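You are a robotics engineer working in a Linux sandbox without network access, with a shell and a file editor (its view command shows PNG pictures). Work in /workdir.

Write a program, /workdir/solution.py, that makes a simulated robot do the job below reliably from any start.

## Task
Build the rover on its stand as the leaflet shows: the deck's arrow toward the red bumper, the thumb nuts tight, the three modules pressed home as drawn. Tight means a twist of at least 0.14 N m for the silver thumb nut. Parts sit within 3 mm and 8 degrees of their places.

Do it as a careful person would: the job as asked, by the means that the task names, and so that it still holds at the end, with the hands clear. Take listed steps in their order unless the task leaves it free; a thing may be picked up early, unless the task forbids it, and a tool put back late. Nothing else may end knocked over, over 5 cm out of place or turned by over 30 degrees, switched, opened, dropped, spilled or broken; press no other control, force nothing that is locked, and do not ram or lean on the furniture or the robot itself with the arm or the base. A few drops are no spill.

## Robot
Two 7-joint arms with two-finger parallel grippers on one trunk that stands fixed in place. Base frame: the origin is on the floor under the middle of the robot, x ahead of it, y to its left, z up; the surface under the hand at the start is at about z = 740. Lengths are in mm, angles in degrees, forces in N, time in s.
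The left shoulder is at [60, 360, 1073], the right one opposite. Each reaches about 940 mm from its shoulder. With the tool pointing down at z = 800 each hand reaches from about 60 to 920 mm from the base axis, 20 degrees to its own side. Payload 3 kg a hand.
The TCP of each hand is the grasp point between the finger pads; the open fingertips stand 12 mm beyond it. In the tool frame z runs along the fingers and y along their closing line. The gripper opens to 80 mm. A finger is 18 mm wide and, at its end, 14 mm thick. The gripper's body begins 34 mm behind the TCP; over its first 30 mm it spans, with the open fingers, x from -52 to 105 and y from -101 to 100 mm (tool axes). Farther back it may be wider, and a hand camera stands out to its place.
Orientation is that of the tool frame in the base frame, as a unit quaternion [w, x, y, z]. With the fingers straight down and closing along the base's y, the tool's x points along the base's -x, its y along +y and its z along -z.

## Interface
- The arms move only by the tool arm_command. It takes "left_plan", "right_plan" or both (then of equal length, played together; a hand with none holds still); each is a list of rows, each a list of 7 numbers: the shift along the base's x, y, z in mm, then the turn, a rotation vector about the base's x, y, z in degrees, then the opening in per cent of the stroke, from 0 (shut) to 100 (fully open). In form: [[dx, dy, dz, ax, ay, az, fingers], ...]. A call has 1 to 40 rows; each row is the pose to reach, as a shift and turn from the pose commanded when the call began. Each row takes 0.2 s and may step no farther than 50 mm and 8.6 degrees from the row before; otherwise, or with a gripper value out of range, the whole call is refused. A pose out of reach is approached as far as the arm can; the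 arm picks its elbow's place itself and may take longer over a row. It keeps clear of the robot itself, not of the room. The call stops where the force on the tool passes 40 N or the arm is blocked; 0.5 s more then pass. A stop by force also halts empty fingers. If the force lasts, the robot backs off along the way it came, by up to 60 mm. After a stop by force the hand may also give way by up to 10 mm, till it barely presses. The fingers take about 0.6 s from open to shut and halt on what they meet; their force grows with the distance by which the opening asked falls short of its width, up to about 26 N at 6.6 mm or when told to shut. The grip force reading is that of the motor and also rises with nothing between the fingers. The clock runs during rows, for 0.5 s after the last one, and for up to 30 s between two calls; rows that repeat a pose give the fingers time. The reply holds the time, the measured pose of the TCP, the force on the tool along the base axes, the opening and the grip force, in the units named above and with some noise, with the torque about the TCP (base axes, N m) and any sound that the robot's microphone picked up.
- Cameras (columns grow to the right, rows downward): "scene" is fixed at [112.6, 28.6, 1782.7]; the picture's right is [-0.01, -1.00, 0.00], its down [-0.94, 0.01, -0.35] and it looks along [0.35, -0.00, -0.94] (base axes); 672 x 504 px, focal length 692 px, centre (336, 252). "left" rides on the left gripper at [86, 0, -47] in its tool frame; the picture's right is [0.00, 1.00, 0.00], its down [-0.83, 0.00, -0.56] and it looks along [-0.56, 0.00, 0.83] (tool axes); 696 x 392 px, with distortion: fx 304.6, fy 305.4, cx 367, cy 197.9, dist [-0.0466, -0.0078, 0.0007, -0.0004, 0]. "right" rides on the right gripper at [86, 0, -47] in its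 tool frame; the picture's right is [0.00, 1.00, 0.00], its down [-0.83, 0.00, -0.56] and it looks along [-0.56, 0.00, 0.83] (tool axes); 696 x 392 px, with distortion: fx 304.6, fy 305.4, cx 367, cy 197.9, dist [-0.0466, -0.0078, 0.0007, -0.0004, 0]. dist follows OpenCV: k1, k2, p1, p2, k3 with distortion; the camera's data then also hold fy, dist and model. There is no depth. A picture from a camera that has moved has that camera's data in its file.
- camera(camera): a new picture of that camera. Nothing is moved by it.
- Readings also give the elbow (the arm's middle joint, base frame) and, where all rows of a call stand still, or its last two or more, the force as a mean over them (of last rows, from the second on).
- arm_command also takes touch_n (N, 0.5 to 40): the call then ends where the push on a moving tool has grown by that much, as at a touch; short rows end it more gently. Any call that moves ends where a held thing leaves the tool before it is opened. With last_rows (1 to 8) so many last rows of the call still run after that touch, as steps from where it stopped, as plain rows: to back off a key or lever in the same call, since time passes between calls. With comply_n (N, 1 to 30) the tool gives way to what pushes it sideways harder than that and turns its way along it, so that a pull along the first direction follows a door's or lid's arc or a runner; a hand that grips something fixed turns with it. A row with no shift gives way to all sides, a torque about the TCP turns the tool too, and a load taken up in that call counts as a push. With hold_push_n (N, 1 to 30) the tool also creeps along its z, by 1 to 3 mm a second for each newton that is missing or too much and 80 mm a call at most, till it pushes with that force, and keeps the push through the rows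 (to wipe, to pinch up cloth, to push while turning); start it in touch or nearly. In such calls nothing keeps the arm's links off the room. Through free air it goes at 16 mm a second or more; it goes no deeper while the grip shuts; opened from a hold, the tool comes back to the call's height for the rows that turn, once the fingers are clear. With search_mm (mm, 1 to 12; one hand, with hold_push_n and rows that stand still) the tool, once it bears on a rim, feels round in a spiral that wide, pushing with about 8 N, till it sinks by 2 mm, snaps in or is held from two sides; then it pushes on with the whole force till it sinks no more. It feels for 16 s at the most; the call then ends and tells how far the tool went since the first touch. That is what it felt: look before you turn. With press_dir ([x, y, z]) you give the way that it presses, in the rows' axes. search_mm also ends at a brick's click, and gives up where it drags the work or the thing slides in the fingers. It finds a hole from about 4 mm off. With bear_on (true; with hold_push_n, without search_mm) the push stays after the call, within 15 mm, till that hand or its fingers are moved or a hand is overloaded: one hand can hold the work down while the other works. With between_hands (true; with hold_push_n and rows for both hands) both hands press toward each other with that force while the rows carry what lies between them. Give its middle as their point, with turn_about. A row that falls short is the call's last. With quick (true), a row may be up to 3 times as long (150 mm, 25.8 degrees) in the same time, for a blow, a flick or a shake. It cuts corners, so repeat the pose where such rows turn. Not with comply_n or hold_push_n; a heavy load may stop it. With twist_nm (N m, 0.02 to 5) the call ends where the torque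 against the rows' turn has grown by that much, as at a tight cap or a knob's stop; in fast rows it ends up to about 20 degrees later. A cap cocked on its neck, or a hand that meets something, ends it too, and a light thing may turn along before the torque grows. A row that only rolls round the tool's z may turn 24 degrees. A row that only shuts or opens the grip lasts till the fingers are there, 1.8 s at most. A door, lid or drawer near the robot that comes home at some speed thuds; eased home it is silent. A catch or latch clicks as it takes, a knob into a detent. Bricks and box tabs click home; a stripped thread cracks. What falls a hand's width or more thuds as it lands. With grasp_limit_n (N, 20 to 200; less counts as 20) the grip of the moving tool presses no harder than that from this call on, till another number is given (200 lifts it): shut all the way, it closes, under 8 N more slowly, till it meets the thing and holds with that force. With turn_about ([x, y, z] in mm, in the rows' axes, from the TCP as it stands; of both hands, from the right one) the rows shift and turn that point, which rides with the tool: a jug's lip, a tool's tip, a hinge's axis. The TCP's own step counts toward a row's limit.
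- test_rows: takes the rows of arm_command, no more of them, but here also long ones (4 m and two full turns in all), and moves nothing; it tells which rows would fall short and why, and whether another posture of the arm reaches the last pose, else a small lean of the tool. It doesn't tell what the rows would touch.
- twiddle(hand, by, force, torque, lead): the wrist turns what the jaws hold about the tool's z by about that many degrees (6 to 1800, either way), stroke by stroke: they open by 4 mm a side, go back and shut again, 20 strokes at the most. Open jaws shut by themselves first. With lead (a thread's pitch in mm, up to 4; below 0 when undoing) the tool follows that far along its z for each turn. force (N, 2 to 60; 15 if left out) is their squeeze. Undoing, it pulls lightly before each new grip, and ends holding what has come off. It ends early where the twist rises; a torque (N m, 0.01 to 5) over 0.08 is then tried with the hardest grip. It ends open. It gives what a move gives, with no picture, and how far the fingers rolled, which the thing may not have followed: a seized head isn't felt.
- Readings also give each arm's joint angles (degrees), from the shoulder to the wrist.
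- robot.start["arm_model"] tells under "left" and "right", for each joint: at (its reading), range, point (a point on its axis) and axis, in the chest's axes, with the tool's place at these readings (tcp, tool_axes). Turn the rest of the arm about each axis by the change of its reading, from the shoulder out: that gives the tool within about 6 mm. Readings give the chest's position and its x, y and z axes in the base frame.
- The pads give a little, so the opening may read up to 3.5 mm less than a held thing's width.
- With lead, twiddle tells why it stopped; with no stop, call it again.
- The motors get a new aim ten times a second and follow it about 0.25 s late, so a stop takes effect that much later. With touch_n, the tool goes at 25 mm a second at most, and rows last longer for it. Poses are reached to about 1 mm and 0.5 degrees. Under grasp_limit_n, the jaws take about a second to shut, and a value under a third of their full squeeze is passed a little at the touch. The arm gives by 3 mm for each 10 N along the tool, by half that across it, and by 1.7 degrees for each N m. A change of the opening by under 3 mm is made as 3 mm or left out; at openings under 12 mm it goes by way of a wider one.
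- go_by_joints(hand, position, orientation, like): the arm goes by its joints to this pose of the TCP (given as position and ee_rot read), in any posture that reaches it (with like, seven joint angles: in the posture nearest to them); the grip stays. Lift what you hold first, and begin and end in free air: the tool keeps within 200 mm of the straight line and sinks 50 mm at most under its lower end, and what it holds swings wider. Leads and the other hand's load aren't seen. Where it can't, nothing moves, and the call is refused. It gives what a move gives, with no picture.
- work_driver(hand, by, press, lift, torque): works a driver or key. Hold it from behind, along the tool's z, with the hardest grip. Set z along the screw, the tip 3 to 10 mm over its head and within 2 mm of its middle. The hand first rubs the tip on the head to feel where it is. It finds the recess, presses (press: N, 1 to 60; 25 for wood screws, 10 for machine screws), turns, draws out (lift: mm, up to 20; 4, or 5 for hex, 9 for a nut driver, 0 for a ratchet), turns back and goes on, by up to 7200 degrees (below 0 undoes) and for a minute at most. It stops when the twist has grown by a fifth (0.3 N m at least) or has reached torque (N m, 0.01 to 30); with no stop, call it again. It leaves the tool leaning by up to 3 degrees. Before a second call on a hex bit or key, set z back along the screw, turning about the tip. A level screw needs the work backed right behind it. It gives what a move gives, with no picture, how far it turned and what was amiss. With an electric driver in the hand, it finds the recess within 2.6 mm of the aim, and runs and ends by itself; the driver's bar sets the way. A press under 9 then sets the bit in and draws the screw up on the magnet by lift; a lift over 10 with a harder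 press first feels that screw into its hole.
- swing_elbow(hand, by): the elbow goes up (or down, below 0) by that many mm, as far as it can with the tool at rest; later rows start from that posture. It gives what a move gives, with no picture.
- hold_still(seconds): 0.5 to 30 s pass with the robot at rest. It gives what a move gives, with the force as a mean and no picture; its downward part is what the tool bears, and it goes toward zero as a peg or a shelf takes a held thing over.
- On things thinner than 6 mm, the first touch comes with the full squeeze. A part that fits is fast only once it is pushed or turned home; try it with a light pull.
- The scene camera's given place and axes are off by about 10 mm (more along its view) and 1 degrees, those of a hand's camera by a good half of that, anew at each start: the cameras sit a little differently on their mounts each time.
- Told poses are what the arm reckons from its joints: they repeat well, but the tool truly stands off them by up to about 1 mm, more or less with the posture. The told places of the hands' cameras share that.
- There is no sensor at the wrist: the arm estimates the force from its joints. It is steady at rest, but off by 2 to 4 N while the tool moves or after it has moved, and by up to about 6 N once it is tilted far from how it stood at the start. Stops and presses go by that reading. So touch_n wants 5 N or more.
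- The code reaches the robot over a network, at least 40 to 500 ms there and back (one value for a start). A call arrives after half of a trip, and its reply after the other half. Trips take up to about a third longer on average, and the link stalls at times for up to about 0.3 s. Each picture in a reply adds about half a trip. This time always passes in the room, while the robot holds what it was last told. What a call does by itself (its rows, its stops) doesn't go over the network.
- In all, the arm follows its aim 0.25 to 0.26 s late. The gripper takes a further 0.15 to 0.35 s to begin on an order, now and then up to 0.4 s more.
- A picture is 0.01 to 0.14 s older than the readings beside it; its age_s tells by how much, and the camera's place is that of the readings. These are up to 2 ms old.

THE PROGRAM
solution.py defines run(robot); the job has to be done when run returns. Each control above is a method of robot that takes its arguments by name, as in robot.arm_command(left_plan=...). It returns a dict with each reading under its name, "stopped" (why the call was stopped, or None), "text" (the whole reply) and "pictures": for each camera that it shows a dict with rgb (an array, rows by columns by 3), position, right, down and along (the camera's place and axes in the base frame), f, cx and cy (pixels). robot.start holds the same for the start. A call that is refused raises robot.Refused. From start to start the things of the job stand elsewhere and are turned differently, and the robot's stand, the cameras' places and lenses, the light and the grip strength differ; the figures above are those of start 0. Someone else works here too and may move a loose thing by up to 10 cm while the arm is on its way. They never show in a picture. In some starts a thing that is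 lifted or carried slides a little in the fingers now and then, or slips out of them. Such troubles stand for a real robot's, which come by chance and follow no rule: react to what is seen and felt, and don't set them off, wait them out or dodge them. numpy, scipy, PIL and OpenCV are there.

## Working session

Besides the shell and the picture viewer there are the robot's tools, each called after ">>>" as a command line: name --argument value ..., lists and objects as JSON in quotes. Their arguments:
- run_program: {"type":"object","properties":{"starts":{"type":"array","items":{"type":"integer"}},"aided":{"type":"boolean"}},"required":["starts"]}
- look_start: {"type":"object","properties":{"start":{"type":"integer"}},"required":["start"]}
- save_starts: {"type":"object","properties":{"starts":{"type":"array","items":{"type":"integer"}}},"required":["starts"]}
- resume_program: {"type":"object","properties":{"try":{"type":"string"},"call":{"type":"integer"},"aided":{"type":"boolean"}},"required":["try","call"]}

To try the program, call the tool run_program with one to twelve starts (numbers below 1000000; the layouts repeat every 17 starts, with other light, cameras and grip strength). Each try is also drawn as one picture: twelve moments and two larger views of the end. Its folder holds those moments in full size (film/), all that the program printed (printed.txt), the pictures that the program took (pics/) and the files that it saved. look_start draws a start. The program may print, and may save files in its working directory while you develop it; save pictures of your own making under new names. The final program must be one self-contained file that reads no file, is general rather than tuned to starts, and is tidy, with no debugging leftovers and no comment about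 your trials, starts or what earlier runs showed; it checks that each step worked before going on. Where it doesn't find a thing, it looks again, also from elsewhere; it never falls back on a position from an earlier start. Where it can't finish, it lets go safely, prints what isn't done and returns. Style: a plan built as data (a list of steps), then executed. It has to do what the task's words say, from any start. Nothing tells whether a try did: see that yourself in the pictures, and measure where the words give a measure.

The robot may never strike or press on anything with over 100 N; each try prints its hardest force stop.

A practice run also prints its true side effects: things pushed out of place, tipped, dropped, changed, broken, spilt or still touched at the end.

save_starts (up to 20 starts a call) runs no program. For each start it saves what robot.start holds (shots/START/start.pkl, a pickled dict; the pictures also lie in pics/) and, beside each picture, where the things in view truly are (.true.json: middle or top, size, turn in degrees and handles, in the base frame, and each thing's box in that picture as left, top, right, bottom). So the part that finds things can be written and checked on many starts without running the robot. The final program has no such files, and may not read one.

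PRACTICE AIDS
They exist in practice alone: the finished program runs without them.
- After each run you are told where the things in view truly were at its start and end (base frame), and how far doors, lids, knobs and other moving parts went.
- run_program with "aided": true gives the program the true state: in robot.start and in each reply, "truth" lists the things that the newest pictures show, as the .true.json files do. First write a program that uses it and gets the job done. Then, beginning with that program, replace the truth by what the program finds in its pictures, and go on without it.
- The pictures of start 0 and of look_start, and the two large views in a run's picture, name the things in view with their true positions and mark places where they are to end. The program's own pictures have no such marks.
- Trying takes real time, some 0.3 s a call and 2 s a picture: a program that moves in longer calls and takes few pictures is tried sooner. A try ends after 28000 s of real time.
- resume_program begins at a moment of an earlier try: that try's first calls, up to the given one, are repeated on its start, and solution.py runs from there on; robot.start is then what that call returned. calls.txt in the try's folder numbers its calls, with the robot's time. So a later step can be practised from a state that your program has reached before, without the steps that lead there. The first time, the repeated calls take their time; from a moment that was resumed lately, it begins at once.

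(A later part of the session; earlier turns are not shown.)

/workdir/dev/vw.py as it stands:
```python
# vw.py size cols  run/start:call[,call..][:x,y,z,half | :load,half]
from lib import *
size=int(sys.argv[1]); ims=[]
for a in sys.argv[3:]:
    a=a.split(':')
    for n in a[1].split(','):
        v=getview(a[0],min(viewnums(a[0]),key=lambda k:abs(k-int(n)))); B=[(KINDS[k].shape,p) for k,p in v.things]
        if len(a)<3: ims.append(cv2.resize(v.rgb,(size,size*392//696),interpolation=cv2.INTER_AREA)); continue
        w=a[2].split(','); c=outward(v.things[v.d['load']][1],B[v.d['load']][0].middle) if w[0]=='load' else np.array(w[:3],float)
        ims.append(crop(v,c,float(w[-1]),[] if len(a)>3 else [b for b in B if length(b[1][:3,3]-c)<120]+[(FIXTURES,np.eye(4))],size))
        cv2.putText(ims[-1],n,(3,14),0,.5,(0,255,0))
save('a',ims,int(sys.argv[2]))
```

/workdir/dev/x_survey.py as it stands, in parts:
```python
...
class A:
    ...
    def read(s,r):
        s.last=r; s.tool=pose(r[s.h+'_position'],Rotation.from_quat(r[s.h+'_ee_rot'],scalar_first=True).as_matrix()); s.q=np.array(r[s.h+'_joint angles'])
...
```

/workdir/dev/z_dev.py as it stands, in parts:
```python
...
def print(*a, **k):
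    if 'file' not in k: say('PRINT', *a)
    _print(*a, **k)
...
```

```bash
cd /workdir; cat dev/src/b_kit.py dev/src/d_fit.py; grep -c FAILED /tmp/dry1.txt /tmp/dry2.txt; wc -l /tmp/dry1.txt /tmp/dry2.txt; cat dev/dry.py
```

```text
# ---------------------------------------------------------------- the kit
# The kit's frame lies on the table under the middle of the chassis: x toward the bumper, z up.

TABLE_HEIGHT, WALL, LEAFLET_WIDTH = 740, 660, 420
MAT_TOP, PLATE_TOP, DECK_TOP, STUD_TOP = 8, 42, 69, 81
CORNERS = [(-1, 1), (1, 1), (-1, -1), (1, -1)]
STUDS = [(40 * a, 36 * b) for a, b in CORNERS]
POCKETS = [(84 * a, 26 * b) for a, b in CORNERS]
BLOCKS = [(x, y) for x in (-280, -190) for y in (17.5, -92.5)]
HOLDERS = [(222, -95, 32), (285, -95, 47), (342, -95, 21.6)]
DECK_ON_RAILS = (255, 20, 23)

TABLE, MAT = box(PALE, (1220, 700, 30), (50, 137, -15)), box(PALE, (780, 280, MAT_TOP), (0, -55, MAT_TOP / 2))
BENCH = Shape([TABLE, MAT], step=6)
SHADE = Shape([box(DARK, (256, 128, 1), (0, 0, MAT_TOP))])
LEAFLET = Shape([box(MIXED, (LEAFLET_WIDTH + 10, 330, 6), (0, 0, 0))], step=10)
CHASSIS = Shape(
    [box(PALE, (232, 92, 3), (0, 0, 40.5)), box(RED, (10, 79, 9), (120, 0, PLATE_TOP))]
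    + [wall for x, y in POCKETS for wall in walls(DARK, (41.1, 35.1), 2, 6.2, (x, y, PLATE_TOP))]
    + walls(DARK, (37.1, 71.1), 2, 6.2, (0, 0, PLATE_TOP))
    + [rod(METAL, 4.5, 38, (x, y, PLATE_TOP + 19)) for x, y in STUDS], step=3)
BOARD = Shape(
    [box(DARK, (130, 70, 31), (0, 0, 23.5)), box(YELLOW, (85, 14, 0.1), (328, -183, MAT_TOP))]
    + [box(DARK, (35.8, 29.8, 22), (x, y, MAT_TOP + 11)) for x, y in BLOCKS]
    + [rod(DARK, 4.2, 6, (10 + 45 * k, -100, MAT_TOP + 3)) for k in range(4)]
    + [wall for x, y, long in HOLDERS for wall in walls(DARK, (6.2, long - 6), 3, 10, (x, y, MAT_TOP))], step=3)
FIXTURES = Shape(CHASSIS.solids + BOARD.solids, step=3)
RAILS = Shape([box(DARK, (9.8, 69.7, 12), (x, 20, MAT_TOP + 6)) for x in (195, 315)], step=3)

DRIVE = Shape([box(BLUE, (40, 34, 20), (0, 0, -0.7)), box(MIXED, (30, 16, 0.1), (0, -2, 9.3)),
               rod(DARK, 59.2, 9.6, (0, 28, 0), 1), rod(YELLOW, 49.2, 10, (0, 28, 0), 1)])
BATTERY = Shape([box(GREEN, (36, 70, 19), (0, 0, 0))] + [box(WHITE, (14.1, 60.2, 0.1), (x, 0, 9.5)) for x in (-8, 8)])
SPACER = Shape([rod(WHITE, 12.1, 23.8, (0, 0, 0)), rod(DARK, 5.4, 23.9, (0, 0, 0))], step=1.2)
NUT = Shape([rod(METAL, 21.4, 9, (0, 0, 1.5)), rod(METAL, 12.5, 3, (0, 0, -4.5)), rod(DARK, 5.4, 12.1, (0, 0, 0))],
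            step=1.5)
DECK = Shape([box(ORANGE, (199.4, 85.6, 3), (0, 0, -1.5)), box(DARK, (19.5, 21.5, 29.6), (0, 0, 14.8)),
              box(DARK, (9, 18.6, 39), (0, 0, 19.5)), box(DARK, (9, 44, 9), (80, 0, 4.5)),
              box(DARK, (9, 28.8, 9), (-78, 0, 4.5))] + [rod(MIXED, 6, 0.1, (x, y, 0)) for x, y in STUDS], step=3)
DRIVER = Shape([box(RED, (34, 40, 0.1), (0, 0, 0)), box(PALE, (34, 40, 1.5), (0, 0, -0.8)),
                box(RED, (34, 40, 0.1), (0, 0, -1.6)), box(DARK, (5.5, 25, 8), (0, 0, -5.6)),
                box(DARK, (15.6, 15.6, 9), (0, 3.1, 4.5))] + [rod(METAL, 6, 6.8, (x, -9, 3.4)) for x in (-12.5, 12.5)])
CONTROLLER = Shape([box(DARK, (21, 51, 1.3), (0, 0, -0.65)), box(DARK, (5.5, 40.4, 8), (0, 0, -5.3)),
                    box(METAL, (7.6, 5.6, 2.6), (0, 25.1, 1.3)), box(METAL, (3.8, 3, 0.8), (4, -9.2, 0.4)),
                    box(METAL, (13, 2.2, 0.1), (0, -14.2, 0)), box(METAL, (16, 3, 0.1), (0, 23.8, 0))]
                   + [box(METAL, (3.6, 4.3, 1.2), (x, 13.8, 0.6)) for x in (-4.1, 4.1)]
                   + [box(METAL, (2.4, 50, 0.6), (x, 0, 0.3)) for x in (-9.3, 9.3)], step=1.5)
SONAR = Shape([box(WHITE, (12, 46, 22), (0, 0, 0)), box(DARK, (5.5, 14.6, 8), (0, 0, -15))]
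              + [rod(METAL, 16, 6, (9, y, 0), 0) for y in (-13, 13)]
              + [rod(DARK, 13.4, 0.1, (12, y, 0), 0) for y in (-13, 13)])

STROKE, FINGERTIP = 80, 12.5
FINGER = Shape([box(DARK, (wide, thick, front - back), (0, thick / 2, (front + back) / 2)) for wide, thick, back, front
                in ((18, 14, -5.5, FINGERTIP), (20, 18, -12, -5.5), (21, 22, -18, -12), (21, 26, -34, -18))])
PALM = Shape([box(WHITE, (40, 202, 30), (0, 0, -49)), box(WHITE, (62, 204, 42), (0, 0, -85)),
              box(WHITE, (26, 30, 38), (-40, 0, -63)), box(DARK, (37, 44, 34), (88.5, 0, -66)),
              box(DARK, (56, 30, 30), (54, 0, -83)), rod(WHITE, 120, 130, (0, 0, -171))])


def finger_poses(opening):
    """Where the two fingers are in the tool frame."""
    return [pose(opening / 2 * Y), pose(-opening / 2 * Y, turn(180 * Z))]


# Two opposite faces that the jaws can hold: their middle, the size of the box that they bound, the axis
# across them, and how much less this grip is liked than the best one.
Grip = namedtuple("Grip", "centre size axis cost", defaults=[0])
Grasps = namedtuple("Grasps", "tools widths costs families")


class Kind:
    """A sort of part: how it looks, where jaws hold it, which ways up it can rest, and which turns leave it alike."""

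    def __init__(self, name, count, shape, grips, steady_rests, other_rests=(), alike=(0 * Z,)):
        self.name, self.count, self.shape, self.grips = name, count, shape, grips
        self.steady_rests, self.rests = unit(steady_rests), unit([steady_rests[0], *other_rests, *steady_rests[1:]])
        self.alike, self.round = pose(axes=turn(np.array(alike))), len(alike) > 2
        self.skin = np.concatenate(shape.rims)
        self.corners = self.skin[np.unique(np.argmax(self.skin @ directions(80).T, 0))]

    @cached_property
    def sketches(self):
        """For each direction of sight: edge points, their tangents, face points, their paints, and both weights."""
        shape, rows = self.shape, []
        points, normals, areas, colours = shape.faces(shape.step)
        for sight in SIGHTS:
            eye = shape.middle + 200 * sight
            shown = outline(shape, np.eye(4), eye)[0]
            drawn = length(np.cross(shape.edges[1][shown], sight))
            bare = shape.cast(eye, unit(points - eye))[0] > length(points - eye) - 0.05
            telling = bare * areas * abs(normals @ sight) * np.where(colours > METAL, 1, 0.12)
            e, f = (np.searchsorted(np.cumsum(w), (np.arange(48) + 0.5) / 48 * w.sum()) for w in (drawn, telling))
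            rows.append((shape.edges[0][shown[e]].T, shape.edges[1][shown[e]].T, points[f].T, colours[f],
                         drawn.sum(), telling.sum()))
        edges, tangents, faces, colours, drawn, telling = map(np.array, zip(*rows))
        return *map(np.float32, (edges, tangents, faces)), colours, drawn / drawn.mean(), telling / telling.mean()

    @cached_property
    def grasps(self):
        """Tool poses in the part's frame at which the pads hold it well and nothing else of the hand meets it."""
        found = []
        for grip in self.grips:
            across, half = np.eye(3)[grip.axis], np.array(grip.size) / 2 * (np.arange(3) != grip.axis)
            face = np.array(list(itertools.product(*(h * spaced(h, 1.5) for h in half))))
            width, step = grip.size[grip.axis], np.clip(half.max() / 5, 1.5, 4)
            shifts = np.array([(a * step, 0, b) for a in range(-5, 6) for b in np.arange(-half.max() - 12, 4, 0.7 * step)])
            for degrees in np.arange(0, 360, 7.5):
                along = turn(degrees * across) @ np.roll(across, 1)
                axes = np.c_[np.cross(across, along), across, along]
                pads = face @ axes - shifts[:, None]
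                depth = np.minimum(9 - abs(pads[..., 0]), np.minimum(FINGERTIP - 0.5 - pads[..., 2], pads[..., 2] + 7))
                hold = np.minimum(ramp(depth, 0, 2.5).sum(1) / np.sum(length(face) < 7.5), 1)
                kept, hold = shifts[hold > 0.33], hold[hold > 0.33]
                skin = (self.skin[::2] - grip.centre) @ axes - kept[:, None]
                beside = np.maximum(abs(skin[..., 0]) - 10, skin[..., 2] - FINGERTIP)
                room = np.minimum(np.where(abs(skin[..., 1]) > width / 2 + 0.3, beside, 9), skin[..., 2] + 33).min(1)
                lever = (self.shape.middle - grip.centre) @ axes - kept - 4 * Z
                costs = grip.cost + 3 * (1 - hold) ** 2 + 0.03 * abs(lever[:, 0]) + 0.01 * abs(lever[:, 2]) + ramp(room, 5, 1)
                tools, costs = pose(grip.centre + kept @ axes.T, axes)[room > 2], costs[room > 2]
                for flip in (0,) if self.round else (0, 180):
                    found.append((tools @ pose(axes=turn(flip * Z)), width + 0 * costs, costs, len(found) + 0 * costs))
        return Grasps(*(np.concatenate(column) for column in zip(*found)))


SIGHTS = directions(160)
ROUND = [a * Z for a in range(0, 360, 15)]
KINDS = {kind.name: kind for kind in [
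    Kind("deck", 1, DECK, [Grip((0, 0, 18), (19.5, 21.5, 22), 1), Grip((0, 0, 18), (19.5, 21.5, 22), 0, 0.3)], [Z]),
    Kind("wheel drive", 4, DRIVE,
         [Grip((0, 0, -0.7), (40, 34, 20), 0), Grip((0, 0, -0.7), (40, 34, 20), 2, 0.3)]
         + [Grip((x, 28, z), (14, 10, 14), 1, 1.0) for x, _, z in turn(np.outer(range(0, 360, 45), Y)) @ (21 * X)]
         + [Grip((0, 28, 0), (59.2, 10, 0), 0, 1.5), Grip((0, 28, 0), (0, 10, 59.2), 2, 1.5)],
         [(0, 0.44, 0.9), Y, -Y, (0.97, 0.24, 0), (-0.97, 0.24, 0), (0, 0.42, -0.91)]),
    Kind("battery", 1, BATTERY, [Grip((0, 0, 0), (36, 70, 19), 0), Grip((0, 0, 0), (36, 70, 19), 2, 0.3),
                                 Grip((0, 0, 0), (36, 70, 19), 1, 1)], [Z, X, -X, -Z, Y, -Y], [], [0 * Z, 180 * Z]),
    Kind("motor driver", 1, DRIVER, [Grip((0, 0, -0.8), (34, 40, 0), 0), Grip((0, 0, -0.8), (34, 40, 0), 1, 0.1),
                                     Grip((0, 3.1, 4.5), (15.6, 15.6, 9), 1, 0.6)],
         [Z, (0.5, 0, 0.87), (-0.5, 0, 0.87), -Z]),
    Kind("controller", 1, CONTROLLER, [Grip((0, 0, -0.6), (21, 51, 0), 0), Grip((0, 1.2, 0), (8, 53.4, 0), 1, 1.5)],
         [Z, (1, 0, 1), (-1, 0, 1), -Z]),
    Kind("range sensor", 1, SONAR, [Grip((0, 0, 0), (12, 46, 22), 1), Grip((3, 0, 0), (18, 16, 10), 0, 1),
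                                    Grip((0, 0, -4), (5.5, 14.6, 30), 2, 1)], [X, Y, -Y, -X, -Z], [Z]),
    Kind("thumb nut", 4, NUT, [Grip((0, 0, 1.5), (0, 21.4, 9), 1), Grip((0, 0, 0), (9, 9, 12), 2, 0.5)], [Z, X, -Z], [], ROUND),
    Kind("spacer", 4, SPACER, [Grip((0, 0, 0), (0, 12, 24), 1), Grip((0, 0, 0), (8, 8, 24), 2, 0.5)], [Z, X], [],
         ROUND + [turn(half / 2) @ (180 * X) for half in ROUND]),
]}


# ---------------------------------------------------------------- fitting shapes to pictures

Match = namedtuple("Match", "view points pixels normals weights")


def match_edges(shape, where, view, others, reach):
    """Pairs a shape's edges with the picture's, up to reach pixels to either side."""
    shown = view.shows(view.project(outward(where, shape.edges[0])))
    index, across, sides = outline(shape, where, view.eye, others, shown)
    if len(index) < 6:
        return None
    points = outward(where, shape.edges[0][index])
    uv = view.project(points)
    along = unit(view.project(points + 0.1 * np.cross(unit(points - view.eye), across)) - uv)
    normals = along[:, ::-1] * (-1, 1)
    normals *= np.sign(np.sum(normals * (view.project(points + 0.1 * across) - uv), 1))[:, None]
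    offsets, image = np.arange(-reach - 1.5, reach + 1.6, 0.5), view.balanced
    profile = sum(sample(image, (uv + shift * along)[:, None] + offsets[:, None] * normals[:, None], cv2.INTER_CUBIC)
                  for shift in (-1, 0, 1)) / 3
    rise = (profile[:, 3:] + profile[:, 2:-1] - profile[:, 1:-2] - profile[:, :-3]) / 2
    offsets = (offsets[3:] + offsets[:-3]) / 2
    expected = unit(COLOURS[sides[:, 1]] - COLOURS[sides[:, 0]])
    rise = np.where(sides.max(1, keepdims=True) > METAL, np.einsum("ndc,nc->nd", rise, expected), length(rise))
    inner = rise[:, 1:-1]
    peaks = inner * (inner >= rise[:, 2:]) * (inner > rise[:, :-2]) * np.exp(-0.85 * (offsets[1:-1] / reach) ** 2)
    rows, best = np.arange(len(uv)), peaks.argmax(1) + 1
    before, top, after = (rise[rows, best + k] for k in (-1, 0, 1))
    shifts = offsets[best] + np.clip(0.25 * (before - after) / np.minimum(before - 2 * top + after, -1e-6), -0.5, 0.5)
    return Match(view, shape.edges[0][index], uv + shifts[:, None] * normals, normals, ramp(top, 4, 24) * (peaks.max(1) > 0))


def edge_misses(matches, where):
    return np.concatenate([np.sum((m.view.project(outward(where, m.points)) - m.pixels) * m.normals, 1) for m in matches])


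def fit(shape, start, views, others=(), doubt=(20, 30), reaches=(4, 2.5, 1.5)):
    """Moves a shape till its edges lie on the pictures', trusting start within doubt (mm, degrees).

    Gives the pose and the share of the edges that were found.
    """
    six, share = np.zeros(6), 0.0
    trust = np.diag(2 / np.repeat(doubt, 6 // len(doubt)) ** 2)
    for reach in reaches:
        matches = [m for view in views if (m := match_edges(shape, stepped(start, six), view, others, reach))]
        if not matches:
            return start, 0.0
        strengths = np.concatenate([m.weights for m in matches])
        misses = edge_misses(matches, stepped(start, six))
        rates = np.array([edge_misses(matches, stepped(start, six + 0.01 * e)) - misses for e in np.eye(6)]) / 0.01
        for scale in np.array([1, 0.6, 0.4, 0.3, 0.3]) * reach:
            weighted = rates * strengths / (1 + (misses / scale) ** 2) ** 2
            change = -np.linalg.solve(weighted @ rates.T + trust, weighted @ misses + trust @ six)
            six, misses = six + change, misses + change @ rates
        share = np.mean(np.sqrt(strengths) * (abs(misses) < 1))
    return stepped(start, six), share
/tmp/dry1.txt:3
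/tmp/dry2.txt:2
  18 /tmp/dry1.txt
  23 /tmp/dry2.txt
  41 total
"""dry run of the whole plan with perfect perception; dry.py layouts [seed] [p_drop]"""
from lib import *
import lib
class Rb: Refused=Refused
def layout(s):
    f=f'cache/fixed{s}.pkl'
    if not os.path.exists(f):
        vs,K,pts=load(s); pickle.dump((K,[([tuple(x) for x in sh.solids],sh.step,p) for sh,p in locate_leaflet(vs,pts)+locate_clutter(vs)]),open(f,'wb'))
    K,fx=pickle.load(open(f,'rb')); rb=Rb(); rb.start=pickle.load(open(f'../shots/{s}/start.pkl','rb')); b=Dry(rb)
    for a in b.arms: a.frame=K; a.look=lambda:None
    b.scene=Scene([(Shape([Solid(*x) for x in sh],st),p) for sh,st,p in fx])
    b.scene.things=[Thing(KINDS[n],p) for n,p in pickle.load(open(f'cache/found{s}.pkl','rb'))+[('deck',pose(DECK_ON_RAILS))]]
    if b.scene.missing(): b.scene.things.append(Thing(KINDS['range sensor'],pose((342,-95,29))))
    b.out=[]; return b
def scatter(b,t,c,r,rng,anyrest=True):
    R=b.scene.relief(t); k=t.kind
    for _ in range(300):
        ax=turn(rng.uniform(0,360)*Z)@(turn_onto(k.steady_rests[int(len(k.steady_rests)*rng.random()**1.5)],Z) if anyrest else toppled(k,t.pose,R)[:3,:3])
        p=pose(c+r*rng.uniform(.2,1)*turn(rng.uniform(0,360)*Z)@X,ax); p=lowered(k,p,BARE_BENCH); pts=outward(p,k.skin)
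        if clearance(R,pts)>-.5 and BARE_BENCH.at(pts).min()>-1: return p
    return t.pose
class Dry(Builder):
    drops=0
    def take(s,t,tr):
        s.working=tr.arm; tr.arm.load=t; tr.arm.held=tr.held; s.last=f"{t.kind.name[:3]}({t.pose[0,3]:.0f},{t.pose[1,3]:.0f},t{angle(t.pose[:3,2],Z):.0f}) {tr.arm.side[0]}{tr.cost:.1f} {angle(tr.pick.tool[:3,2],-Z):.0f}/{angle(tr.put.tool[:3,2],-Z):.0f}"; s.cost=tr.cost
    def set_down(s,a,put):
        t=a.load; a.load=None; t.pose=toppled(t.kind,put.tool@a.held,s.scene.relief(t)); s.out.append(f'[{s.last} t{angle(t.pose[:3,2],Z):.0f}]')
    def drag(s,t):
        w=best_drag(t.kind,t.pose,s.scene.relief(t),s.by_turn())
        s.out.append(f"DRAG {t.kind.name[:3]}{fmt(t.pose)} {w and w.shift.round()}")
        if w: t.pose=moved(t.pose,w.shift)
        return bool(w)
    def travel(s,a,*x):
        if s.cost>3.5: s.out.append(s.last)
        if s.rng.random()<s.drops and a.load.kind.name!='deck':
            t=a.load; a.load=None; t.pose=scatter(s,t,x[0][:3,3],90,s.rng); s.out.append(f'DROP{fmt(t.pose)}'); raise Setback('drop')
    def let_go(s,a,*x): a.load=None
    def tighten(s,seat): pass
    def press(s,seat): pass
    review=plug_in=lower_in=ease=approve=inspect=find_kit=find_parts=lambda *a:None
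if __name__=='__main__':
  for s in eval(sys.argv[1]):
    b=layout(s); t0=time.time(); seed=int(sys.argv[2]) if len(sys.argv)>2 else 0; b.rng=np.random.default_rng(seed*100+s); b.drops=float(sys.argv[3]) if len(sys.argv)>3 else 0
    if seed:
        for t in b.scene.things[:]:
            if t.kind.name!='deck' and b.rng.random()<.5: t.pose=scatter(b,t,t.pose[:3,3],100,b.rng,b.rng.random()<.3)
    lib.print=lambda *a:None
    for st in PLAN:
        if not attempt(b,st._replace(action=getattr(Dry,st.action.__name__),tries=3)): b.out.append('FAILED '+st.name+str([fmt(t.pose) for t in b.scene.loose(st.arguments[0].kind)])); break
    print(s,f'{time.time()-t0:.0f}s','; '.join(b.out),flush=True)
```

```bash
cd /workdir; for f in /tmp/dry1.txt /tmp/dry2.txt; do grep -E '^[0-9]+ ' $f | python3 -c "
import sys
for l in sys.stdin:
    print(l[:8], '...', l[-420:].strip() if 'FAILED' in l else 'ok')
"; done; cat dev/src/e_find.py
```

```text
0 224s [ ... (173.0,-64.4,10.6 t180) [ -0. -10.   0.]; DRAG con(173.0,-74.4,10.6 t180) [ -0. -10.   0.]; DRAG con(173.0,-84.4,10.6 t180) [5. 9. 0.]; DRAG con(178.0,-75.7,10.6 t180) [-5. -9.  0.]; DRAG con(173.0,-84.4,10.6 t180) [5. 9. 0.]; DRAG con(178.0,-75.7,10.6 t180) [-5. -9.  0.]; DRAG con(173.0,-84.4,10.6 t180) [5. 9. 0.]; DRAG con(178.0,-75.7,10.6 t180) [-5. -9.  0.]; FAILED place the controller['(173.0,-84.4,10.6 t180)']
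1 201s [ ... 1 201s [bat(-18,-109,t0) l1.9 8/8 t0]; DROP(-15.8,64.5,25.1 t26); DROP(-139.7,60.4,25.1 t26); [whe(-16,65,t26) l5.8 14/26 t26]; [whe(-367,-162,t26) l5.9 39/39 t26]; DROP(-41.8,-61.5,18.7 t90); DROP(-87.7,-65.4,14.0 t180); DRAG thu(-41.8,-61.5,18.7 t90) None; DRAG thu(-87.7,-65.4,14.0 t180) None; FAILED place the rear right thumb nut['(-87.7,-65.4,14.0 t180)', '(-41.8,-61.5,18.7 t90)']
0 242s [ ... (135,-30,t30) r11.2 45/38 t0]; DROP(-88.7,15.2,18.7 t90); DROP(-60.3,46.4,14.0 t0); [thu(-220,-162,t90) l3.2 37/13 t0]; DRAG thu(-60.3,46.4,14.0 t0) None; DRAG thu(-88.7,15.2,18.7 t90) None; DRAG thu(-60.3,46.4,14.0 t0) None; DRAG thu(-88.7,15.2,18.7 t90) None; DRAG thu(-60.3,46.4,14.0 t0) None; DRAG thu(-88.7,15.2,18.7 t90) None; FAILED place the rear right thumb nut['(-88.7,15.2,18.7 t90)', '(-60.3,46.4,14.0 t0)']


# ---------------------------------------------------------------- finding parts

RANDOM = np.random.default_rng(0)
PATCH, MAT_BRIGHTNESS = 96, 115
Patch = namedtuple("Patch", "view camera gains doubled shown")
Finding = namedtuple("Finding", "score share kind pose")


def aimed_patch(view, spot, radius, others):
    """A small picture aimed at a spot: what speaks for each paint, and for edges, beyond what known bodies explain."""
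    far, axes = length(spot - view.eye), view.pose[:3, :3] @ turn_onto(Z, inward(view.pose, spot))
    focal, middle = 22 * far / radius, (PATCH - 1) / 2
    steps = (np.arange(PATCH) - middle) / focal
    rays = unit(np.dstack([*np.meshgrid(steps, steps), np.ones((PATCH, PATCH))])) @ axes.T
    uv = view.project(view.eye + far * rays)
    image = sample(blur(view.balanced, max(0.6, 0.5 * view.focal[0] / focal)), uv)
    depth, behind = (a.reshape(PATCH, PATCH) for a in cast(others, view.eye, rays.reshape(-1, 3)))
    backed, shaded = (np.isfinite(s.cast(view.eye, rays.reshape(-1, 3))[0]).reshape(PATCH, PATCH) for s in (BENCH, SHADE))
    backed &= ~shaded | np.isfinite(depth)
    shown = view.shows(uv) & (depth > far - 0.3 * radius)
    maps = paints(image)
    gains = (maps - np.where(backed, np.take_along_axis(maps, behind[None], 0), 0.8)) * shown
    power, direction = slopes(image)
    known = cv2.morphologyEx(np.uint8(behind + np.isfinite(depth)), cv2.MORPH_GRADIENT, np.ones((3, 3))) > 0
    doubled = direction / (power + 3 * np.sqrt(power) + 2) * shown * np.where(known, 0.3, 1)
    camera = np.array([[focal, 0, middle], [0, focal, middle], Z]) @ inverse(pose(view.eye, axes))[:3]
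    return Patch(view, camera, gains, doubled, shown[PATCH // 2 - 12:PATCH // 2 + 12, PATCH // 2 - 12:PATCH // 2 + 12].mean())


def score_poses(kind, poses, patches, sigma):
    """How well the pictures speak for a part in each of these poses."""
    edges, tangents, faces, colours, drawn, telling = kind.sketches
    total = np.zeros(len(poses))
    for patch in patches:
        sight = np.einsum("nji,nj->ni", poses[:, :3, :3], patch.view.eye - poses[:, :3, 3]) - kind.shape.middle
        k = np.argmax(sight @ SIGHTS.T, 1)
        camera = np.float32(patch.camera @ poses)
        e, f = (camera[..., :3] @ points[k] + camera[..., 3:] for points in (edges, faces))
        t = camera[..., :3] @ tangents[k]
        e, f = e[:, :2] / e[:, 2:], f[:, :2] / f[:, 2:]
        u, v = (t[:, :2] - e * t[:, 2:]).swapaxes(0, 1)
        met = nearest(blur(patch.doubled.real, sigma) + 1j * blur(patch.doubled.imag, sigma), e.swapaxes(1, 2))
        total += drawn[k] * np.mean((met.real * (v * v - u * u) - 2 * met.imag * u * v) / (u * u + v * v + 1e-6), 1)
        gains = np.array([blur(gain, sigma) for gain in patch.gains])
        total += telling[k] * nearest(gains, f.swapaxes(1, 2), colours[k]).mean(1)
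    return total / (sum(patch.shown for patch in patches) + 0.1)


def best_views(views, spot, radius, others, count):
    """Near views of a spot that little hides, from directions as different as may be."""
    worth = []
    for view in views:
        probes = spot + 0.6 * radius * directions(14)
        bare = cast(others, view.eye, unit(probes - view.eye))[0] > length(spot - view.eye) - 0.3 * radius
        worth.append(ramp(np.mean(bare & view.shows(view.project(probes))), 0.3, 1) / length(spot - view.eye) ** 2)
    worth, sights, chosen = np.array(worth), np.array([view.eye - spot for view in views]), []
    while len(chosen) < count and worth.max() > 0:
        chosen.append(worth.argmax())
        worth *= ramp(angle(sights, sights[chosen[-1]]), 1, 45)
    return [brightened(views[k], spot, radius, others) for k in chosen]


def brightened(view, spot, radius, others):
    """The view, made brighter as far as the surroundings of a spot lie in shade."""
    around = spot + np.concatenate([far * radius * turn(np.array(ROUND)) @ X for far in (1.2, 1.6)])
    if spot[2] < PLATE_TOP:
        around[:, 2] = BARE_BENCH.at(around)
        around = around[(around[:, 2] > -1) & np.isinf(cast(others, view.eye, unit(around - view.eye))[0])]
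    uv, view = view.project(around), copy.copy(view)
    if view.shows(uv).sum() > 10:
        level = np.percentile(sample(view.balanced, uv[None, view.shows(uv)]).max(-1), 60)
        view.gain = view.gain * np.float32(np.clip(MAT_BRIGHTNESS / level, 1, 2.5))
    return view


def unlike(kind, a, b):
    """How far poses b are from pose a, in mm and degrees, where the part's symmetry is granted."""
    if not kind.round:
        turned = np.min([apart(a @ alike, b)[1] for alike in kind.alike], 0)
    else:
        turned = np.min([angle(s * a[:3, 2], b[..., :3, 2]) for s in np.unique(np.rint(kind.alike[:, 2, 2]))], 0)
    return length(b[..., :3, 3] - a[:3, 3]), turned


def likest(kind, a, b):
    """Of the poses that look like b, the one that is nearest to a."""
    if kind.round:
        axis = max((s * b[:3, 2] for s in np.rint(kind.alike[:, 2, 2])), key=a[:3, 2].dot)
        return pose(b[:3, 3], turn_onto(a[:3, 2], axis) @ a[:3, :3])
    return min(b @ kind.alike, key=lambda other: apart(a, other)[1])


def shaken(kind, poses, mm, degrees):
    """Poses shifted, and turned about the part's middle, by chance."""
    six = RANDOM.normal(size=(len(poses), 6)) * np.repeat([mm, degrees], 3) * RANDOM.uniform(0.2, 1.2, (len(poses), 1))
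    return poses @ pose(kind.shape.middle) @ pose(six[:, :3], turn(six[:, 3:])) @ pose(-kind.shape.middle)


def resting_poses(kind, spot, spread, relief, count=5000):
    """Poses in which a part may lie near a spot."""
    upright = np.array([turn_onto(rest, Z) for rest in kind.rests])
    tilts = RANDOM.normal(size=(count, 3)) * RANDOM.choice([0, 0, 12, 30], (count, 1))
    chosen = (len(upright) * RANDOM.random(count) ** 1.7).astype(int)
    axes = turn(RANDOM.uniform(0, 360, (count, 1)) * Z) @ turn(tilts) @ upright[chosen]
    poses = pose(spot + RANDOM.normal(size=(count, 3)) * spread - axes @ kind.shape.middle, axes)
    corners = carried(poses, kind.corners)
    ground = np.where(RANDOM.random((count, 1)) < 0.5, relief.at(corners), BARE_BENCH.at(corners))
    return moved(poses, (np.maximum(ground, 0) - corners[..., 2]).max(1)[:, None] * Z)


def search(kind, spot, guesses, views, others):
    """The pose of a part near a spot that the pictures speak most for."""
    radius = kind.shape.radius
    views = best_views(views, spot, min(radius, 40), others, 4)
    patches = [aimed_patch(view, spot, radius, others) for view in views]

    def leaders(poses, sigma, count):
        scores, kept = score_poses(kind, poses, patches, sigma), []
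        poses = poses[np.argsort(-scores)[:20 * count]]
        while len(poses) and len(kept) < count:
            kept.append(poses[0])
            mm, degrees = unlike(kind, poses[0], poses)
            poses = poses[(mm > 0.25 * radius) | (degrees > 25)]
        return np.array(kept)

    def climb(poses, sigma, sizes):
        for size in sizes:
            brood = shaken(kind, np.repeat(poses, 50, 0), size * radius, 90 * size)
            brood[::50] = poses
            scores = score_poses(kind, brood, patches, sigma).reshape(-1, 50)
            poses = brood[50 * np.arange(len(poses)) + scores.argmax(1)]
        return poses

    poses = leaders(climb(leaders(guesses, 1.8, 20), 1.2, (0.12, 0.09, 0.06)), 1, 4)
    if score_poses(kind, poses, patches, 0.6).max() < 0.3:
        return Finding(0, 0, kind, poses[0])
    over = pose(kind.shape.middle) @ pose(axes=turn([180 * X, 180 * Y, 180 * Z, 90 * Z, -90 * Z])) @ pose(-kind.shape.middle)
    poses = leaders(climb(np.concatenate([poses, poses[0] @ over]), 0.7, (0.08, 0.06, 0.04, 0.03, 0.02)), 0.6, 3)
    fits = [fit(kind.shape, start, views, others, (2, 5), (2.5, 1.5)) for start in poses]
    scores = score_poses(kind, np.array([where for where, _ in fits]), patches, 0.6)
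    return max((Finding(score, share, kind, where) for score, (where, share) in zip(scores, fits)),
               key=lambda finding: finding.score + 0.5 * finding.share)


def sunk(kind, where, others):
    """The share of a part that would lie deep within the bench or other bodies."""
    points = outward(where, kind.skin)
    return np.any([shape.distance(inward(at, points)) < -2.5 for shape, at in [(BENCH, np.eye(4)), *others]], 0).mean()


def identify(spot, kinds, views, others, relief):
    """Which of these kinds of part lies at a spot, and how; None if none does."""
    patches = [aimed_patch(view, spot, 14, others) for view in best_views(views, spot, 14, others, 3)]
    if not patches:
        return None
    present = np.mean([np.maximum(patch.gains, 0).mean((1, 2)) for patch in patches], 0)
    findings = []
    for kind in kinds:
        tints = np.intersect1d(kind.shape.paint, (BLUE, YELLOW, GREEN, RED, ORANGE))
        if len(tints) and present[tints].sum() < 0.02:
            continue
        findings.append(search(kind, spot, resting_poses(kind, spot, 3 + 0.2 * kind.shape.radius, relief), views, others))
        for _ in range(2):
            if findings[-1].score > 0.6 and findings[-1].share < 0.68 and not kind.round:
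                middle = outward(findings[-1].pose, kind.shape.middle)
                findings.append(search(kind, middle, resting_poses(kind, middle, 2.5, relief), views, others))
        if findings[-1].score > 1 and findings[-1].share > 0.68 and not kind.round:
            break
    findings = [finding for finding in findings if sunk(finding.kind, finding.pose, others) < 0.15]
    best = max(filter(credible, findings), key=merit, default=None)
    return best if best and max(finding.score for finding in findings) < best.score + 0.4 else None


def confirm(kind, where, views, others, doubt=(3, 6)):
    """The finding that comes of fitting a part where it is thought to be; None where no picture shows the place."""
    spot, radius = outward(where, kind.shape.middle), kind.shape.radius
    views = best_views(views, spot, min(radius, 30), others, 4)
    if not views:
        return None
    where, share = fit(kind.shape, where, views, others, doubt, (5, 2.5, 1.5))
    patches = [aimed_patch(view, spot, radius, others) for view in views]
    return Finding(score_poses(kind, where[None], patches, 0.6)[0], share, kind, where)


def merit(finding):
    return finding.share + 0.3 * finding.score


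def plausible(finding):
    """Whether a finding is good enough where just that part is expected."""
    return finding.score > 0.1 and finding.share > 0.5


def credible(finding):
    """Whether a finding is good enough by itself."""
    pale, plain_to_see = finding.kind.shape.paint[0] <= METAL, finding.score > 0.7 and not finding.kind.round
    least = 0.34 - 0.12 * ramp(finding.share, 0.72, 0.82) if pale else 0.62
    return finding.score > least and finding.share > (0.5 if plain_to_see else 0.62)


class Relief:
    """The workplace in cells of a millimetre, and the tool poses that have come to grief in it.

    Its layers hold the top of each cell, and the floor and the negative ceiling of the space under an overhang.
    """

    ORIGIN, SIZE = np.array([-600, -250]), (1300, 620)

    def __init__(self, layers=None, shunned=()):
        self.layers = layers or [np.full(self.SIZE[::-1], -200, np.float32)] * 3
        self.shunned = shunned

    def at(self, points, layer=0):
        return nearest(self.layers[layer], points[..., :2] - self.ORIGIN)

    @cached_property
    def wider(self):
        """The relief with everything in it widened, by each of several margins."""
        reliefs, layers, reached = {}, self.layers, 0
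        for margin in (1, 2, 4, 6, 10, 15):
            layers, reached = [grow(layer, margin - reached) for layer in layers[:3 if margin < 6 else 1]], margin
            reliefs[margin] = Relief(layers)
        return reliefs

    def plus(self, bodies):
        tops, floors, ceilings = (layer.copy() for layer in self.layers)
        for shape, where in bodies:
            corners = outward(where, list(itertools.product(*zip(shape.low, shape.high))))[:, :2] - self.ORIGIN
            (left, near), (right, far) = np.clip([corners.min(0), corners.max(0) + 2], 0, self.SIZE).astype(int)
            rows, cols = (grid.ravel() for grid in np.mgrid[near:far, left:right])
            for k in range(0, len(rows), 20000):
                cells, hits = (rows[k:k + 20000], cols[k:k + 20000]), []
                for eye in np.r_[corners.mean(0) + self.ORIGIN, 0] + np.outer((1e6, -1e6), Z):
                    rays = unit(np.c_[np.transpose(cells[::-1]) + self.ORIGIN, 0 * cells[0]] - eye)
                    hits.append(eye[2] + rays[:, 2] * cast([(shape, where)], eye, rays)[0])
                top, bottom = hits
                aloft = bottom > floors[cells] + 12
                tops[cells] = np.maximum(tops[cells], top)
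                floors[cells] = np.maximum(floors[cells], np.where(aloft & (top > MAT_TOP + 1), -np.inf, top))
                ceilings[cells] = np.maximum(ceilings[cells], np.where(top > floors[cells] + 1, 3 - bottom, -np.inf))
        return Relief([tops, floors, ceilings], self.shunned)


BARE_BENCH = Relief().plus([(BENCH, np.eye(4))])


def odd_spots(views, bodies, centre, radius):
    """Places, the plainest first, where the pictures agree on something that the known bodies don't explain."""
    low, high = TABLE.centre - TABLE.half + (30, 3, 0), TABLE.centre + TABLE.half - (40, 230, 0)
    low, high = np.maximum(low, centre - radius), np.minimum(high, centre + radius)
    if (high - low)[:2].min() < 10:
        return []
    grid = np.stack(np.meshgrid(np.arange(low[0], high[0], 4), np.arange(low[1], high[1], 4), (5, 13, 22, 32)), -1)
    ground = BARE_BENCH.plus(bodies).at(grid)
    grid[..., 2] += np.where(ndimage.minimum_filter(ground, (7, 7, 1)) > 20, np.minimum(ground, 80), BARE_BENCH.at(grid))
    votes, weights = 0, 0.3
    for view in views:
        uv = view.project(grid)
        weight = view.shows(uv) * (1 - nearest(view.cover(bodies, 5), uv)) * np.minimum(250 / length(grid - view.eye), 1.1) ** 4
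        votes, weights = votes + weight * nearest(view.busy, uv / 2), weights + weight
    odd = ndimage.gaussian_filter(votes / weights, (1.2, 1.2, 0))
    odd += 0.5 * ndimage.gaussian_filter(odd, (3, 3, 0))
    peaks = (odd == ndimage.maximum_filter(odd, (7, 7, 9))) & (odd > 0.4)
    return list(grid[peaks][np.argsort(-odd[peaks])])


def locate_leaflet(views, points):
    """The slanted board behind the mat: its plane from the points that were seen on it, its ends from their brightness."""
    points = points[(points[:, 1] > 130) & (points[:, 2] > 8) & (abs(points[:, 0]) < 450)]
    most, board = 12, None
    for yaw, slope in itertools.product(range(-20, 21), range(35, 76, 5)):
        axes = turn(yaw * Z) @ turn(slope * X)
        local = points @ axes
        level = np.median(local[:, 2]) if len(points) else 0
        flat = local[abs(local[:, 2] - level) < 2.5]
        if len(flat) > most:
            middle = np.percentile(flat[:, 0], (2, 98)).mean(), 160 - level / np.tan(np.radians(slope)), level
            most, board = len(flat), pose(axes @ middle, axes)
    if board is None:
        return []
    strip = outward(board, np.dstack(np.meshgrid(np.arange(-300, 300), np.arange(-150, -70, 2), 0)))
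    total, count = 0, 1e-3
    for view in views:
        uv = view.project(strip)
        total, count = total + view.shows(uv) * sample(view.balanced, uv).mean(2), count + view.shows(uv)
    rise = np.gradient(ndimage.gaussian_filter1d((total / count).mean(0), 1.5))
    return [(LEAFLET, board @ pose((np.argmax(rise[:-LEAFLET_WIDTH] - rise[LEAFLET_WIDTH:]) + LEAFLET_WIDTH / 2 - 300) * X))]


def locate_clutter(views):
    """Large coloured things that lie on the table beside the mat."""
    cell = 10
    low, high = TABLE.centre - TABLE.half, TABLE.centre + TABLE.half
    grid = np.dstack(np.meshgrid(np.arange(low[0], high[0], cell), np.arange(low[1], 400, cell), 15.0))
    votes, count = 0, 0.1
    for view in views:
        uv = view.project(grid)
        colours = sample(view.balanced, uv)
        votes, count = votes + view.shows(uv) * (colours.min(2) < 0.55 * colours.max(2)), count + view.shows(uv)
    labels, _ = ndimage.label((votes / count > 0.6) & (BARE_BENCH.at(grid) < 1))
    large = (labels > 0) & (np.bincount(labels.ravel())[labels] > 120)
    strips = [grid[run][:, 0] for run in ndimage.find_objects(ndimage.label(large, [(0, 1, 0)] * 3)[0])]
    solids = [box(MIXED, (2 * cell, cell * (len(strip) + 1), 50), strip.mean(0)) for strip in strips]
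    return [(Shape(solids, step=20), np.eye(4))] if solids else []
```

```bash
cd /workdir/dev; ./L 18/13 138 160 | cut -c1-230; sed -n '138,156p' ../runs/018_start13/calls.txt | cut -c1-200; ls ../runs/018_start13/ ../runs/018_start13/film | head -50
```

```text
#138   . go_ r 0 [468.0,-10.4,840.7] F [0.1,0.3,-1.7] op 80.1 0.1 q[42,20,-1,129,1,29,-5]
#140   look
#141   . arm r 2 [468.1,-10.4,840.8] F [0.0,0.3,-1.8] op 51.1 0.2 q[42,20,-1,129,1,29,-5]
#142   . go_ r 0 [465.0,-12.7,826.3] F [-0.1,-0.2,-1.9] op 51.1 0.0 q[41,22,0,128,-1,30,75]
#143   . arm r 2 [464.9,-12.8,813.9] F [0.8,-0.5,-0.9] op 51.1 0.1 q[41,24,0,128,-1,29,75]
#145   look
#145   confirm thumb nut 0.37/0.86 -0.2 -0.1 0.1 4.5 2.2 0.0
#145  refind -0.2 -0.1 0.1 2.3 0.4 -0.0
#146   . arm r 7 [463.8,-14.0,784.3] F [0.8,-0.5,-0.8] op 51.1 0.0 q[42,27,-1,129,-3,23,76]
#146   settle True 1 -0.2 0.3 0.2 -0.3 0.1 0.0
#147   . arm r 5 [463.7,-15.1,763.8] F [1.1,0.4,-0.7] op 51.1 0.2 q[43,30,-2,128,-3,20,77]
#147   settle True 1 0.3 -0.3 -0.3 -0.1 -0.1 0.1
#148   . arm r 2 [464.2,-14.6,763.6] F [-0.2,-0.9,-1.2] op 20.3 29.7 q[43,30,-2,128,-3,20,77]
#149   . arm r 6 [464.3,-14.6,786.9] F [1.2,-1.6,-4.3] op 20.3 30.1 q[43,27,-2,129,-3,23,77]
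#150   . arm r 3 [463.9,-15.2,835.5] F [0.3,-1.7,-4.2] op 20.3 30.0 q[43,20,-2,131,-3,28,76]
#151   . go_ r 0 [524.5,67.8,835.2] F [-1.0,-1.0,-0.2] op 20.3 30.4 q[41,33,0,108,-1,38,-41]
#152   . arm r 3 [524.7,67.5,807.2] F [1.3,-1.8,-1.7] op 20.3 30.0 q[41,36,1,108,-1,35,-41]
#154   look
#154   fit study_load 0.61 0.0 0.0 0.8 0.0 0.1 -0.0
#154   fit study_load 0.75 0.4 -0.0 0.9 0.4 3.0 -0.0
#154  held 0.4 -0.0 0.9 0.4 3.0 -0.0
#155   . arm r 6 [524.7,67.5,786.0] F [0.4,-0.5,-1.8] op 20.3 29.9 q[41,38,1,107,-1,33,-41]
#156   . arm r 2 [524.6,67.5,786.0] F [0.4,-0.5,-1.6] op 35.3 0.1 q[41,38,1,107,-1,33,-41]
#157   . arm r 6 [524.1,67.5,835.9] F [-0.4,-0.9,-0.6] op 35.3 0.0 q[42,32,0,109,0,38,-42]
#157 STEP 3 place the rear left wheel drive sim 276 real 433 cpu 85
#157 TAKE wheel drive (-210.1,70.5,22.8 t15) right c1.1 w40 op54/49 15/0 -> (-84.0,26.0,52.7 t0)
#158   . go_ r 0 [598.1,65.2,847.1] F [-1.3,0.3,-2.6] op 35.3 0.1 q[37,38,0,98,21,39,95]
#160   look
138 249.8 s go_by_joints
139 250.9 s hold_still
140 251.0 s camera
141 252.4 s arm_command
142 255.0 s go_by_joints
143 256.0 s arm_command
144 257.0 s hold_still
145 257.1 s camera
146 259.1 s arm_command
147 260.7 s arm_command
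148 262.0 s arm_command
149 263.8 s arm_command
150 265.0 s arm_command
151 268.6 s go_by_joints
152 269.7 s arm_command
153 270.8 s hold_still
154 270.8 s camera
155 272.7 s arm_command
156 274.0 s arm_command
../runs/018_start13/:
calls.txt
ck157.pkl
ck82.pkl
film
film.png
log.txt
pics
printed.txt
solution.py
views

../runs/018_start13/film:
00_0s.png
01_48s.png
02_131s.png
03_223s.png
04_378s.png
05_592s.png
06_956s.png
07_1178s.png
08_1450s.png
09_1783s.png
10_2192s.png
11_2646s.png
```

```bash
cd /workdir; cp solution.py dev/solution_018dev.py; cat > solution.py <<'E'
import numpy as np
from scipy.spatial.transform import Rotation as R
def show(robot,tag,r=None):
    c=robot.camera(camera="scene")
    t=[x for x in c["truth"] if any(w in str(x.get("name")) for w in ("board","chassis","mat","nut","stand"))]
    print(tag, r and (r["time_s"],r["right_position"],r["right_wrist_force"],r["stopped"]))
    for x in t: print("   ",x.get("name"),x.get("middle") or x.get("top"),x.get("turn"))
def run(robot):
    print(robot.start.keys())
    show(robot,"start")
    r=robot.arm_command(right_plan=[[0]*7]*2,grasp_limit_n=200); show(robot,"grip",r)
    r=robot.arm_command(right_plan=[[0,0,z,0,0,0,0] for z in (1,2,3,8,15,23)]); show(robot,"lift",r)
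    r=robot.arm_command(right_plan=[[0,0,z,0,0,0,0] for z in (24,41,48)]); show(robot,"up",r)
    w,x,y,z=r["right_ee_rot"]; q=(R.from_rotvec([0,0,np.radians(115)])*R.from_quat([x,y,z,w]))
    a=q.as_matrix(); yaw=np.arctan2(-a[1,0],-a[0,0]); q=R.from_rotvec([0,0,yaw])*R.from_rotvec([0,np.pi,0]); x,y,z,w=q.as_quat()
    r=robot.go_by_joints(hand="right",position=[524.5,67.8,835.2],orientation=[w,x,y,z],like=[41,33,0,108,-1,38,-41]); show(robot,"go",r)
    print(r["right_joint angles"])
E
cd dev; python vw.py 560 2 18/13:140,145,154,160
```

```text
(no output)
```

>>> resume_program --try "018_start13" --call 147 --aided true

```text
start 13: the program ran to its end; ended at 269 s after 9 calls; force stops 0; side effects: rover nut is still touched; picture: runs/019_start13/film.png
truly, at the start (base frame, mm): wheel drive middle [586.0, 91.0, 765.0], turned 79.0 degrees; wheel drive middle [376.0, 195.0, 768.0], turned -119.0 degrees; wheel drive middle [383.0, 86.0, 779.0], turned -132.0 degrees; wheel drive middle [607.0, 197.0, 763.0], turned -84.0 degrees; rover battery middle [333.0, -66.0, 757.0], turned -1.0 degrees; deck spacer middle [318.0, -231.0, 760.0], turned -110.0 degrees; deck spacer middle [625.0, -184.0, 752.0], turned 121.0 degrees; deck spacer middle [435.0, -486.0, 760.0], turned 32.0 degrees; deck spacer middle [385.0, -231.0, 760.0], turned -58.0 degrees; rover deck middle [528.0, -373.0, 781.0], turned -90.0 degrees; silver thumb nut middle [325.0, -143.0, 754.0], turned -155.0 degrees; silver thumb nut middle [351.0, -347.0, 754.0], turned 68.0 degrees; silver thumb nut middle [444.0, -111.0, 754.0], turned -114.0 degrees; silver thumb nut middle [338.0, -471.0, 754.0], turned 86.0 degrees; motor driver middle [627.0, -389.0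, 750.0], turned 33.0 degrees; rover controller middle [481.0, -573.0, 746.0], turned -58.0 degrees
truly, at the end (base frame, mm): wheel drive middle [619.0, 90.0, 765.0], turned 76.0 degrees; wheel drive middle [414.0, 206.0, 768.0], turned -122.0 degrees; wheel drive middle [415.0, 97.0, 779.0], turned -137.0 degrees; wheel drive middle [642.0, 198.0, 763.0], turned -84.0 degrees; rover battery middle [358.0, -53.0, 757.0], turned -4.0 degrees; deck spacer middle [625.0, -184.0, 752.0], turned 121.0 degrees; deck spacer middle [438.0, -477.0, 760.0], turned 29.0 degrees; deck spacer middle [401.0, -220.0, 760.0], turned -62.0 degrees; rover deck middle [537.0, -369.0, 781.0], turned -93.0 degrees; silver thumb nut middle [346.0, -129.0, 754.0], turned -158.0 degrees; silver thumb nut middle [525.0, 71.0, 826.0], turned 10.0 degrees; motor driver middle [627.0, -389.0, 750.0], turned 33.0 degrees; rover controller middle [481.0, -573.0, 746.0], turned -58.0 degrees; range sensor middle [452.0, -350.0, 757.0], turned -56.0 degrees; rover chassis middle [530.0, -119.0, 794.0], turned -93.0 degrees; rover work board middle [475.0, -111.0, 758.0], turned -93.0 degrees
dict_keys(['stopped', 'text', 'time_s', 'left_position', 'left_ee_rot', 'left_wrist_force', 'left_wrist_torque', 'left_opening', 'left_finger_force', 'left_joint angles', 'left_elbow', 'right_position', 'right_ee_rot', 'right_wrist_force', 'right_wrist_torque', 'right_opening', 'right_finger_force', 'right_joint angles', 'right_elbow', "right joints allow a turn about the tool's z of", 'chest position', 'chest axes', 'truth', 'pictures', 'arm_model'])
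start None
    silver thumb nut None None
    silver thumb nut None None
    silver thumb nut None None
    silver thumb nut None None
grip (262.1, [464.5, -14.8, 763.7], [-1.0, -2.6, -1.9], None)
    silver thumb nut None None
    silver thumb nut None None
    silver thumb nut None None
    silver thumb nut None None
lift (264.0, [464.0, -14.7, 786.7], [-0.6, -0.5, -2.8], None)
    silver thumb nut None None
    silver thumb nut None None
    silver thumb nut None None
    silver thumb nut None None
up (265.2, [463.7, -14.9, 835.1], [1.0, -0.8, -3.6], None)
    silver thumb nut None None
    silver thumb nut None None
    silver thumb nut None None
    silver thumb nut None None
go (268.8, [524.6, 68.1, 835.3], [0.6, 0.5, -1.7], None)
    silver thumb nut None None
    silver thumb nut None None
    silver thumb nut None None
    silver thumb nut None None
[43.2, 33.0, -0.6, 108.8, 0.5, 38.2, -39.5]
```

View /workdir/v/a.jpg

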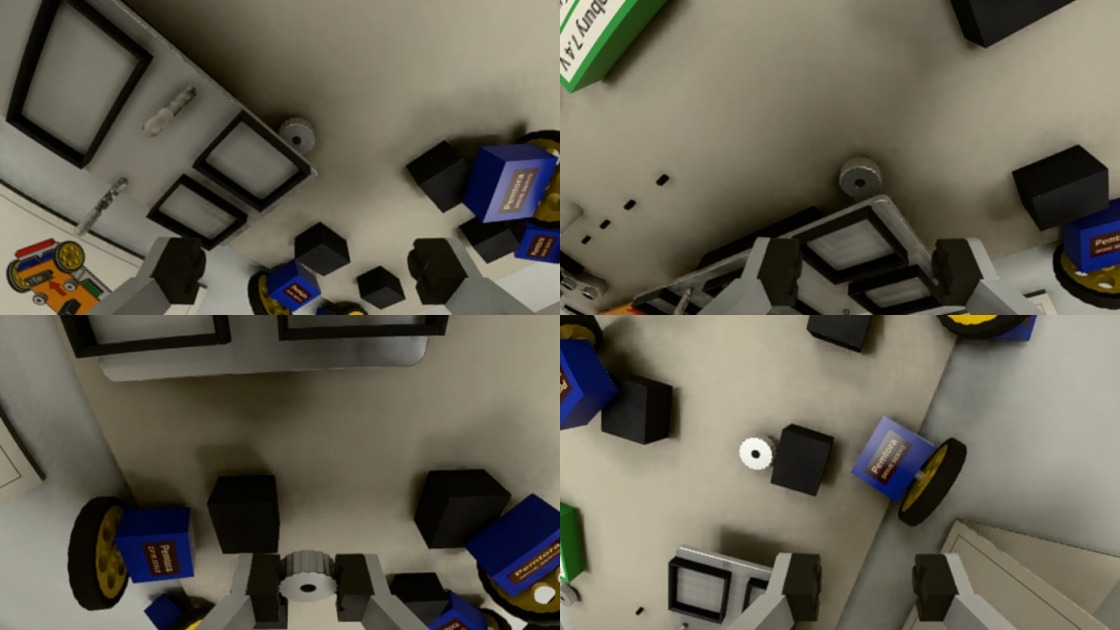

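```bash
cd /workdir; python - <<'E'
s=open('solution.py').read()
s=s.replace('''if any(w in str(x.get("name")) for w in ("board","chassis","mat","nut","stand"))]''','''if any(w in str(x.get("name")) for w in ("board","chassis","battery"))]''').replace('''print("   ",x.get("name"),x.get("middle") or x.get("top"),x.get("turn"))''','''print("   ",str(x)[:150])''').replace("    print(robot.start.keys())\n","")
open('solution.py','w').write(s)
E
```

```text
(no output)
```

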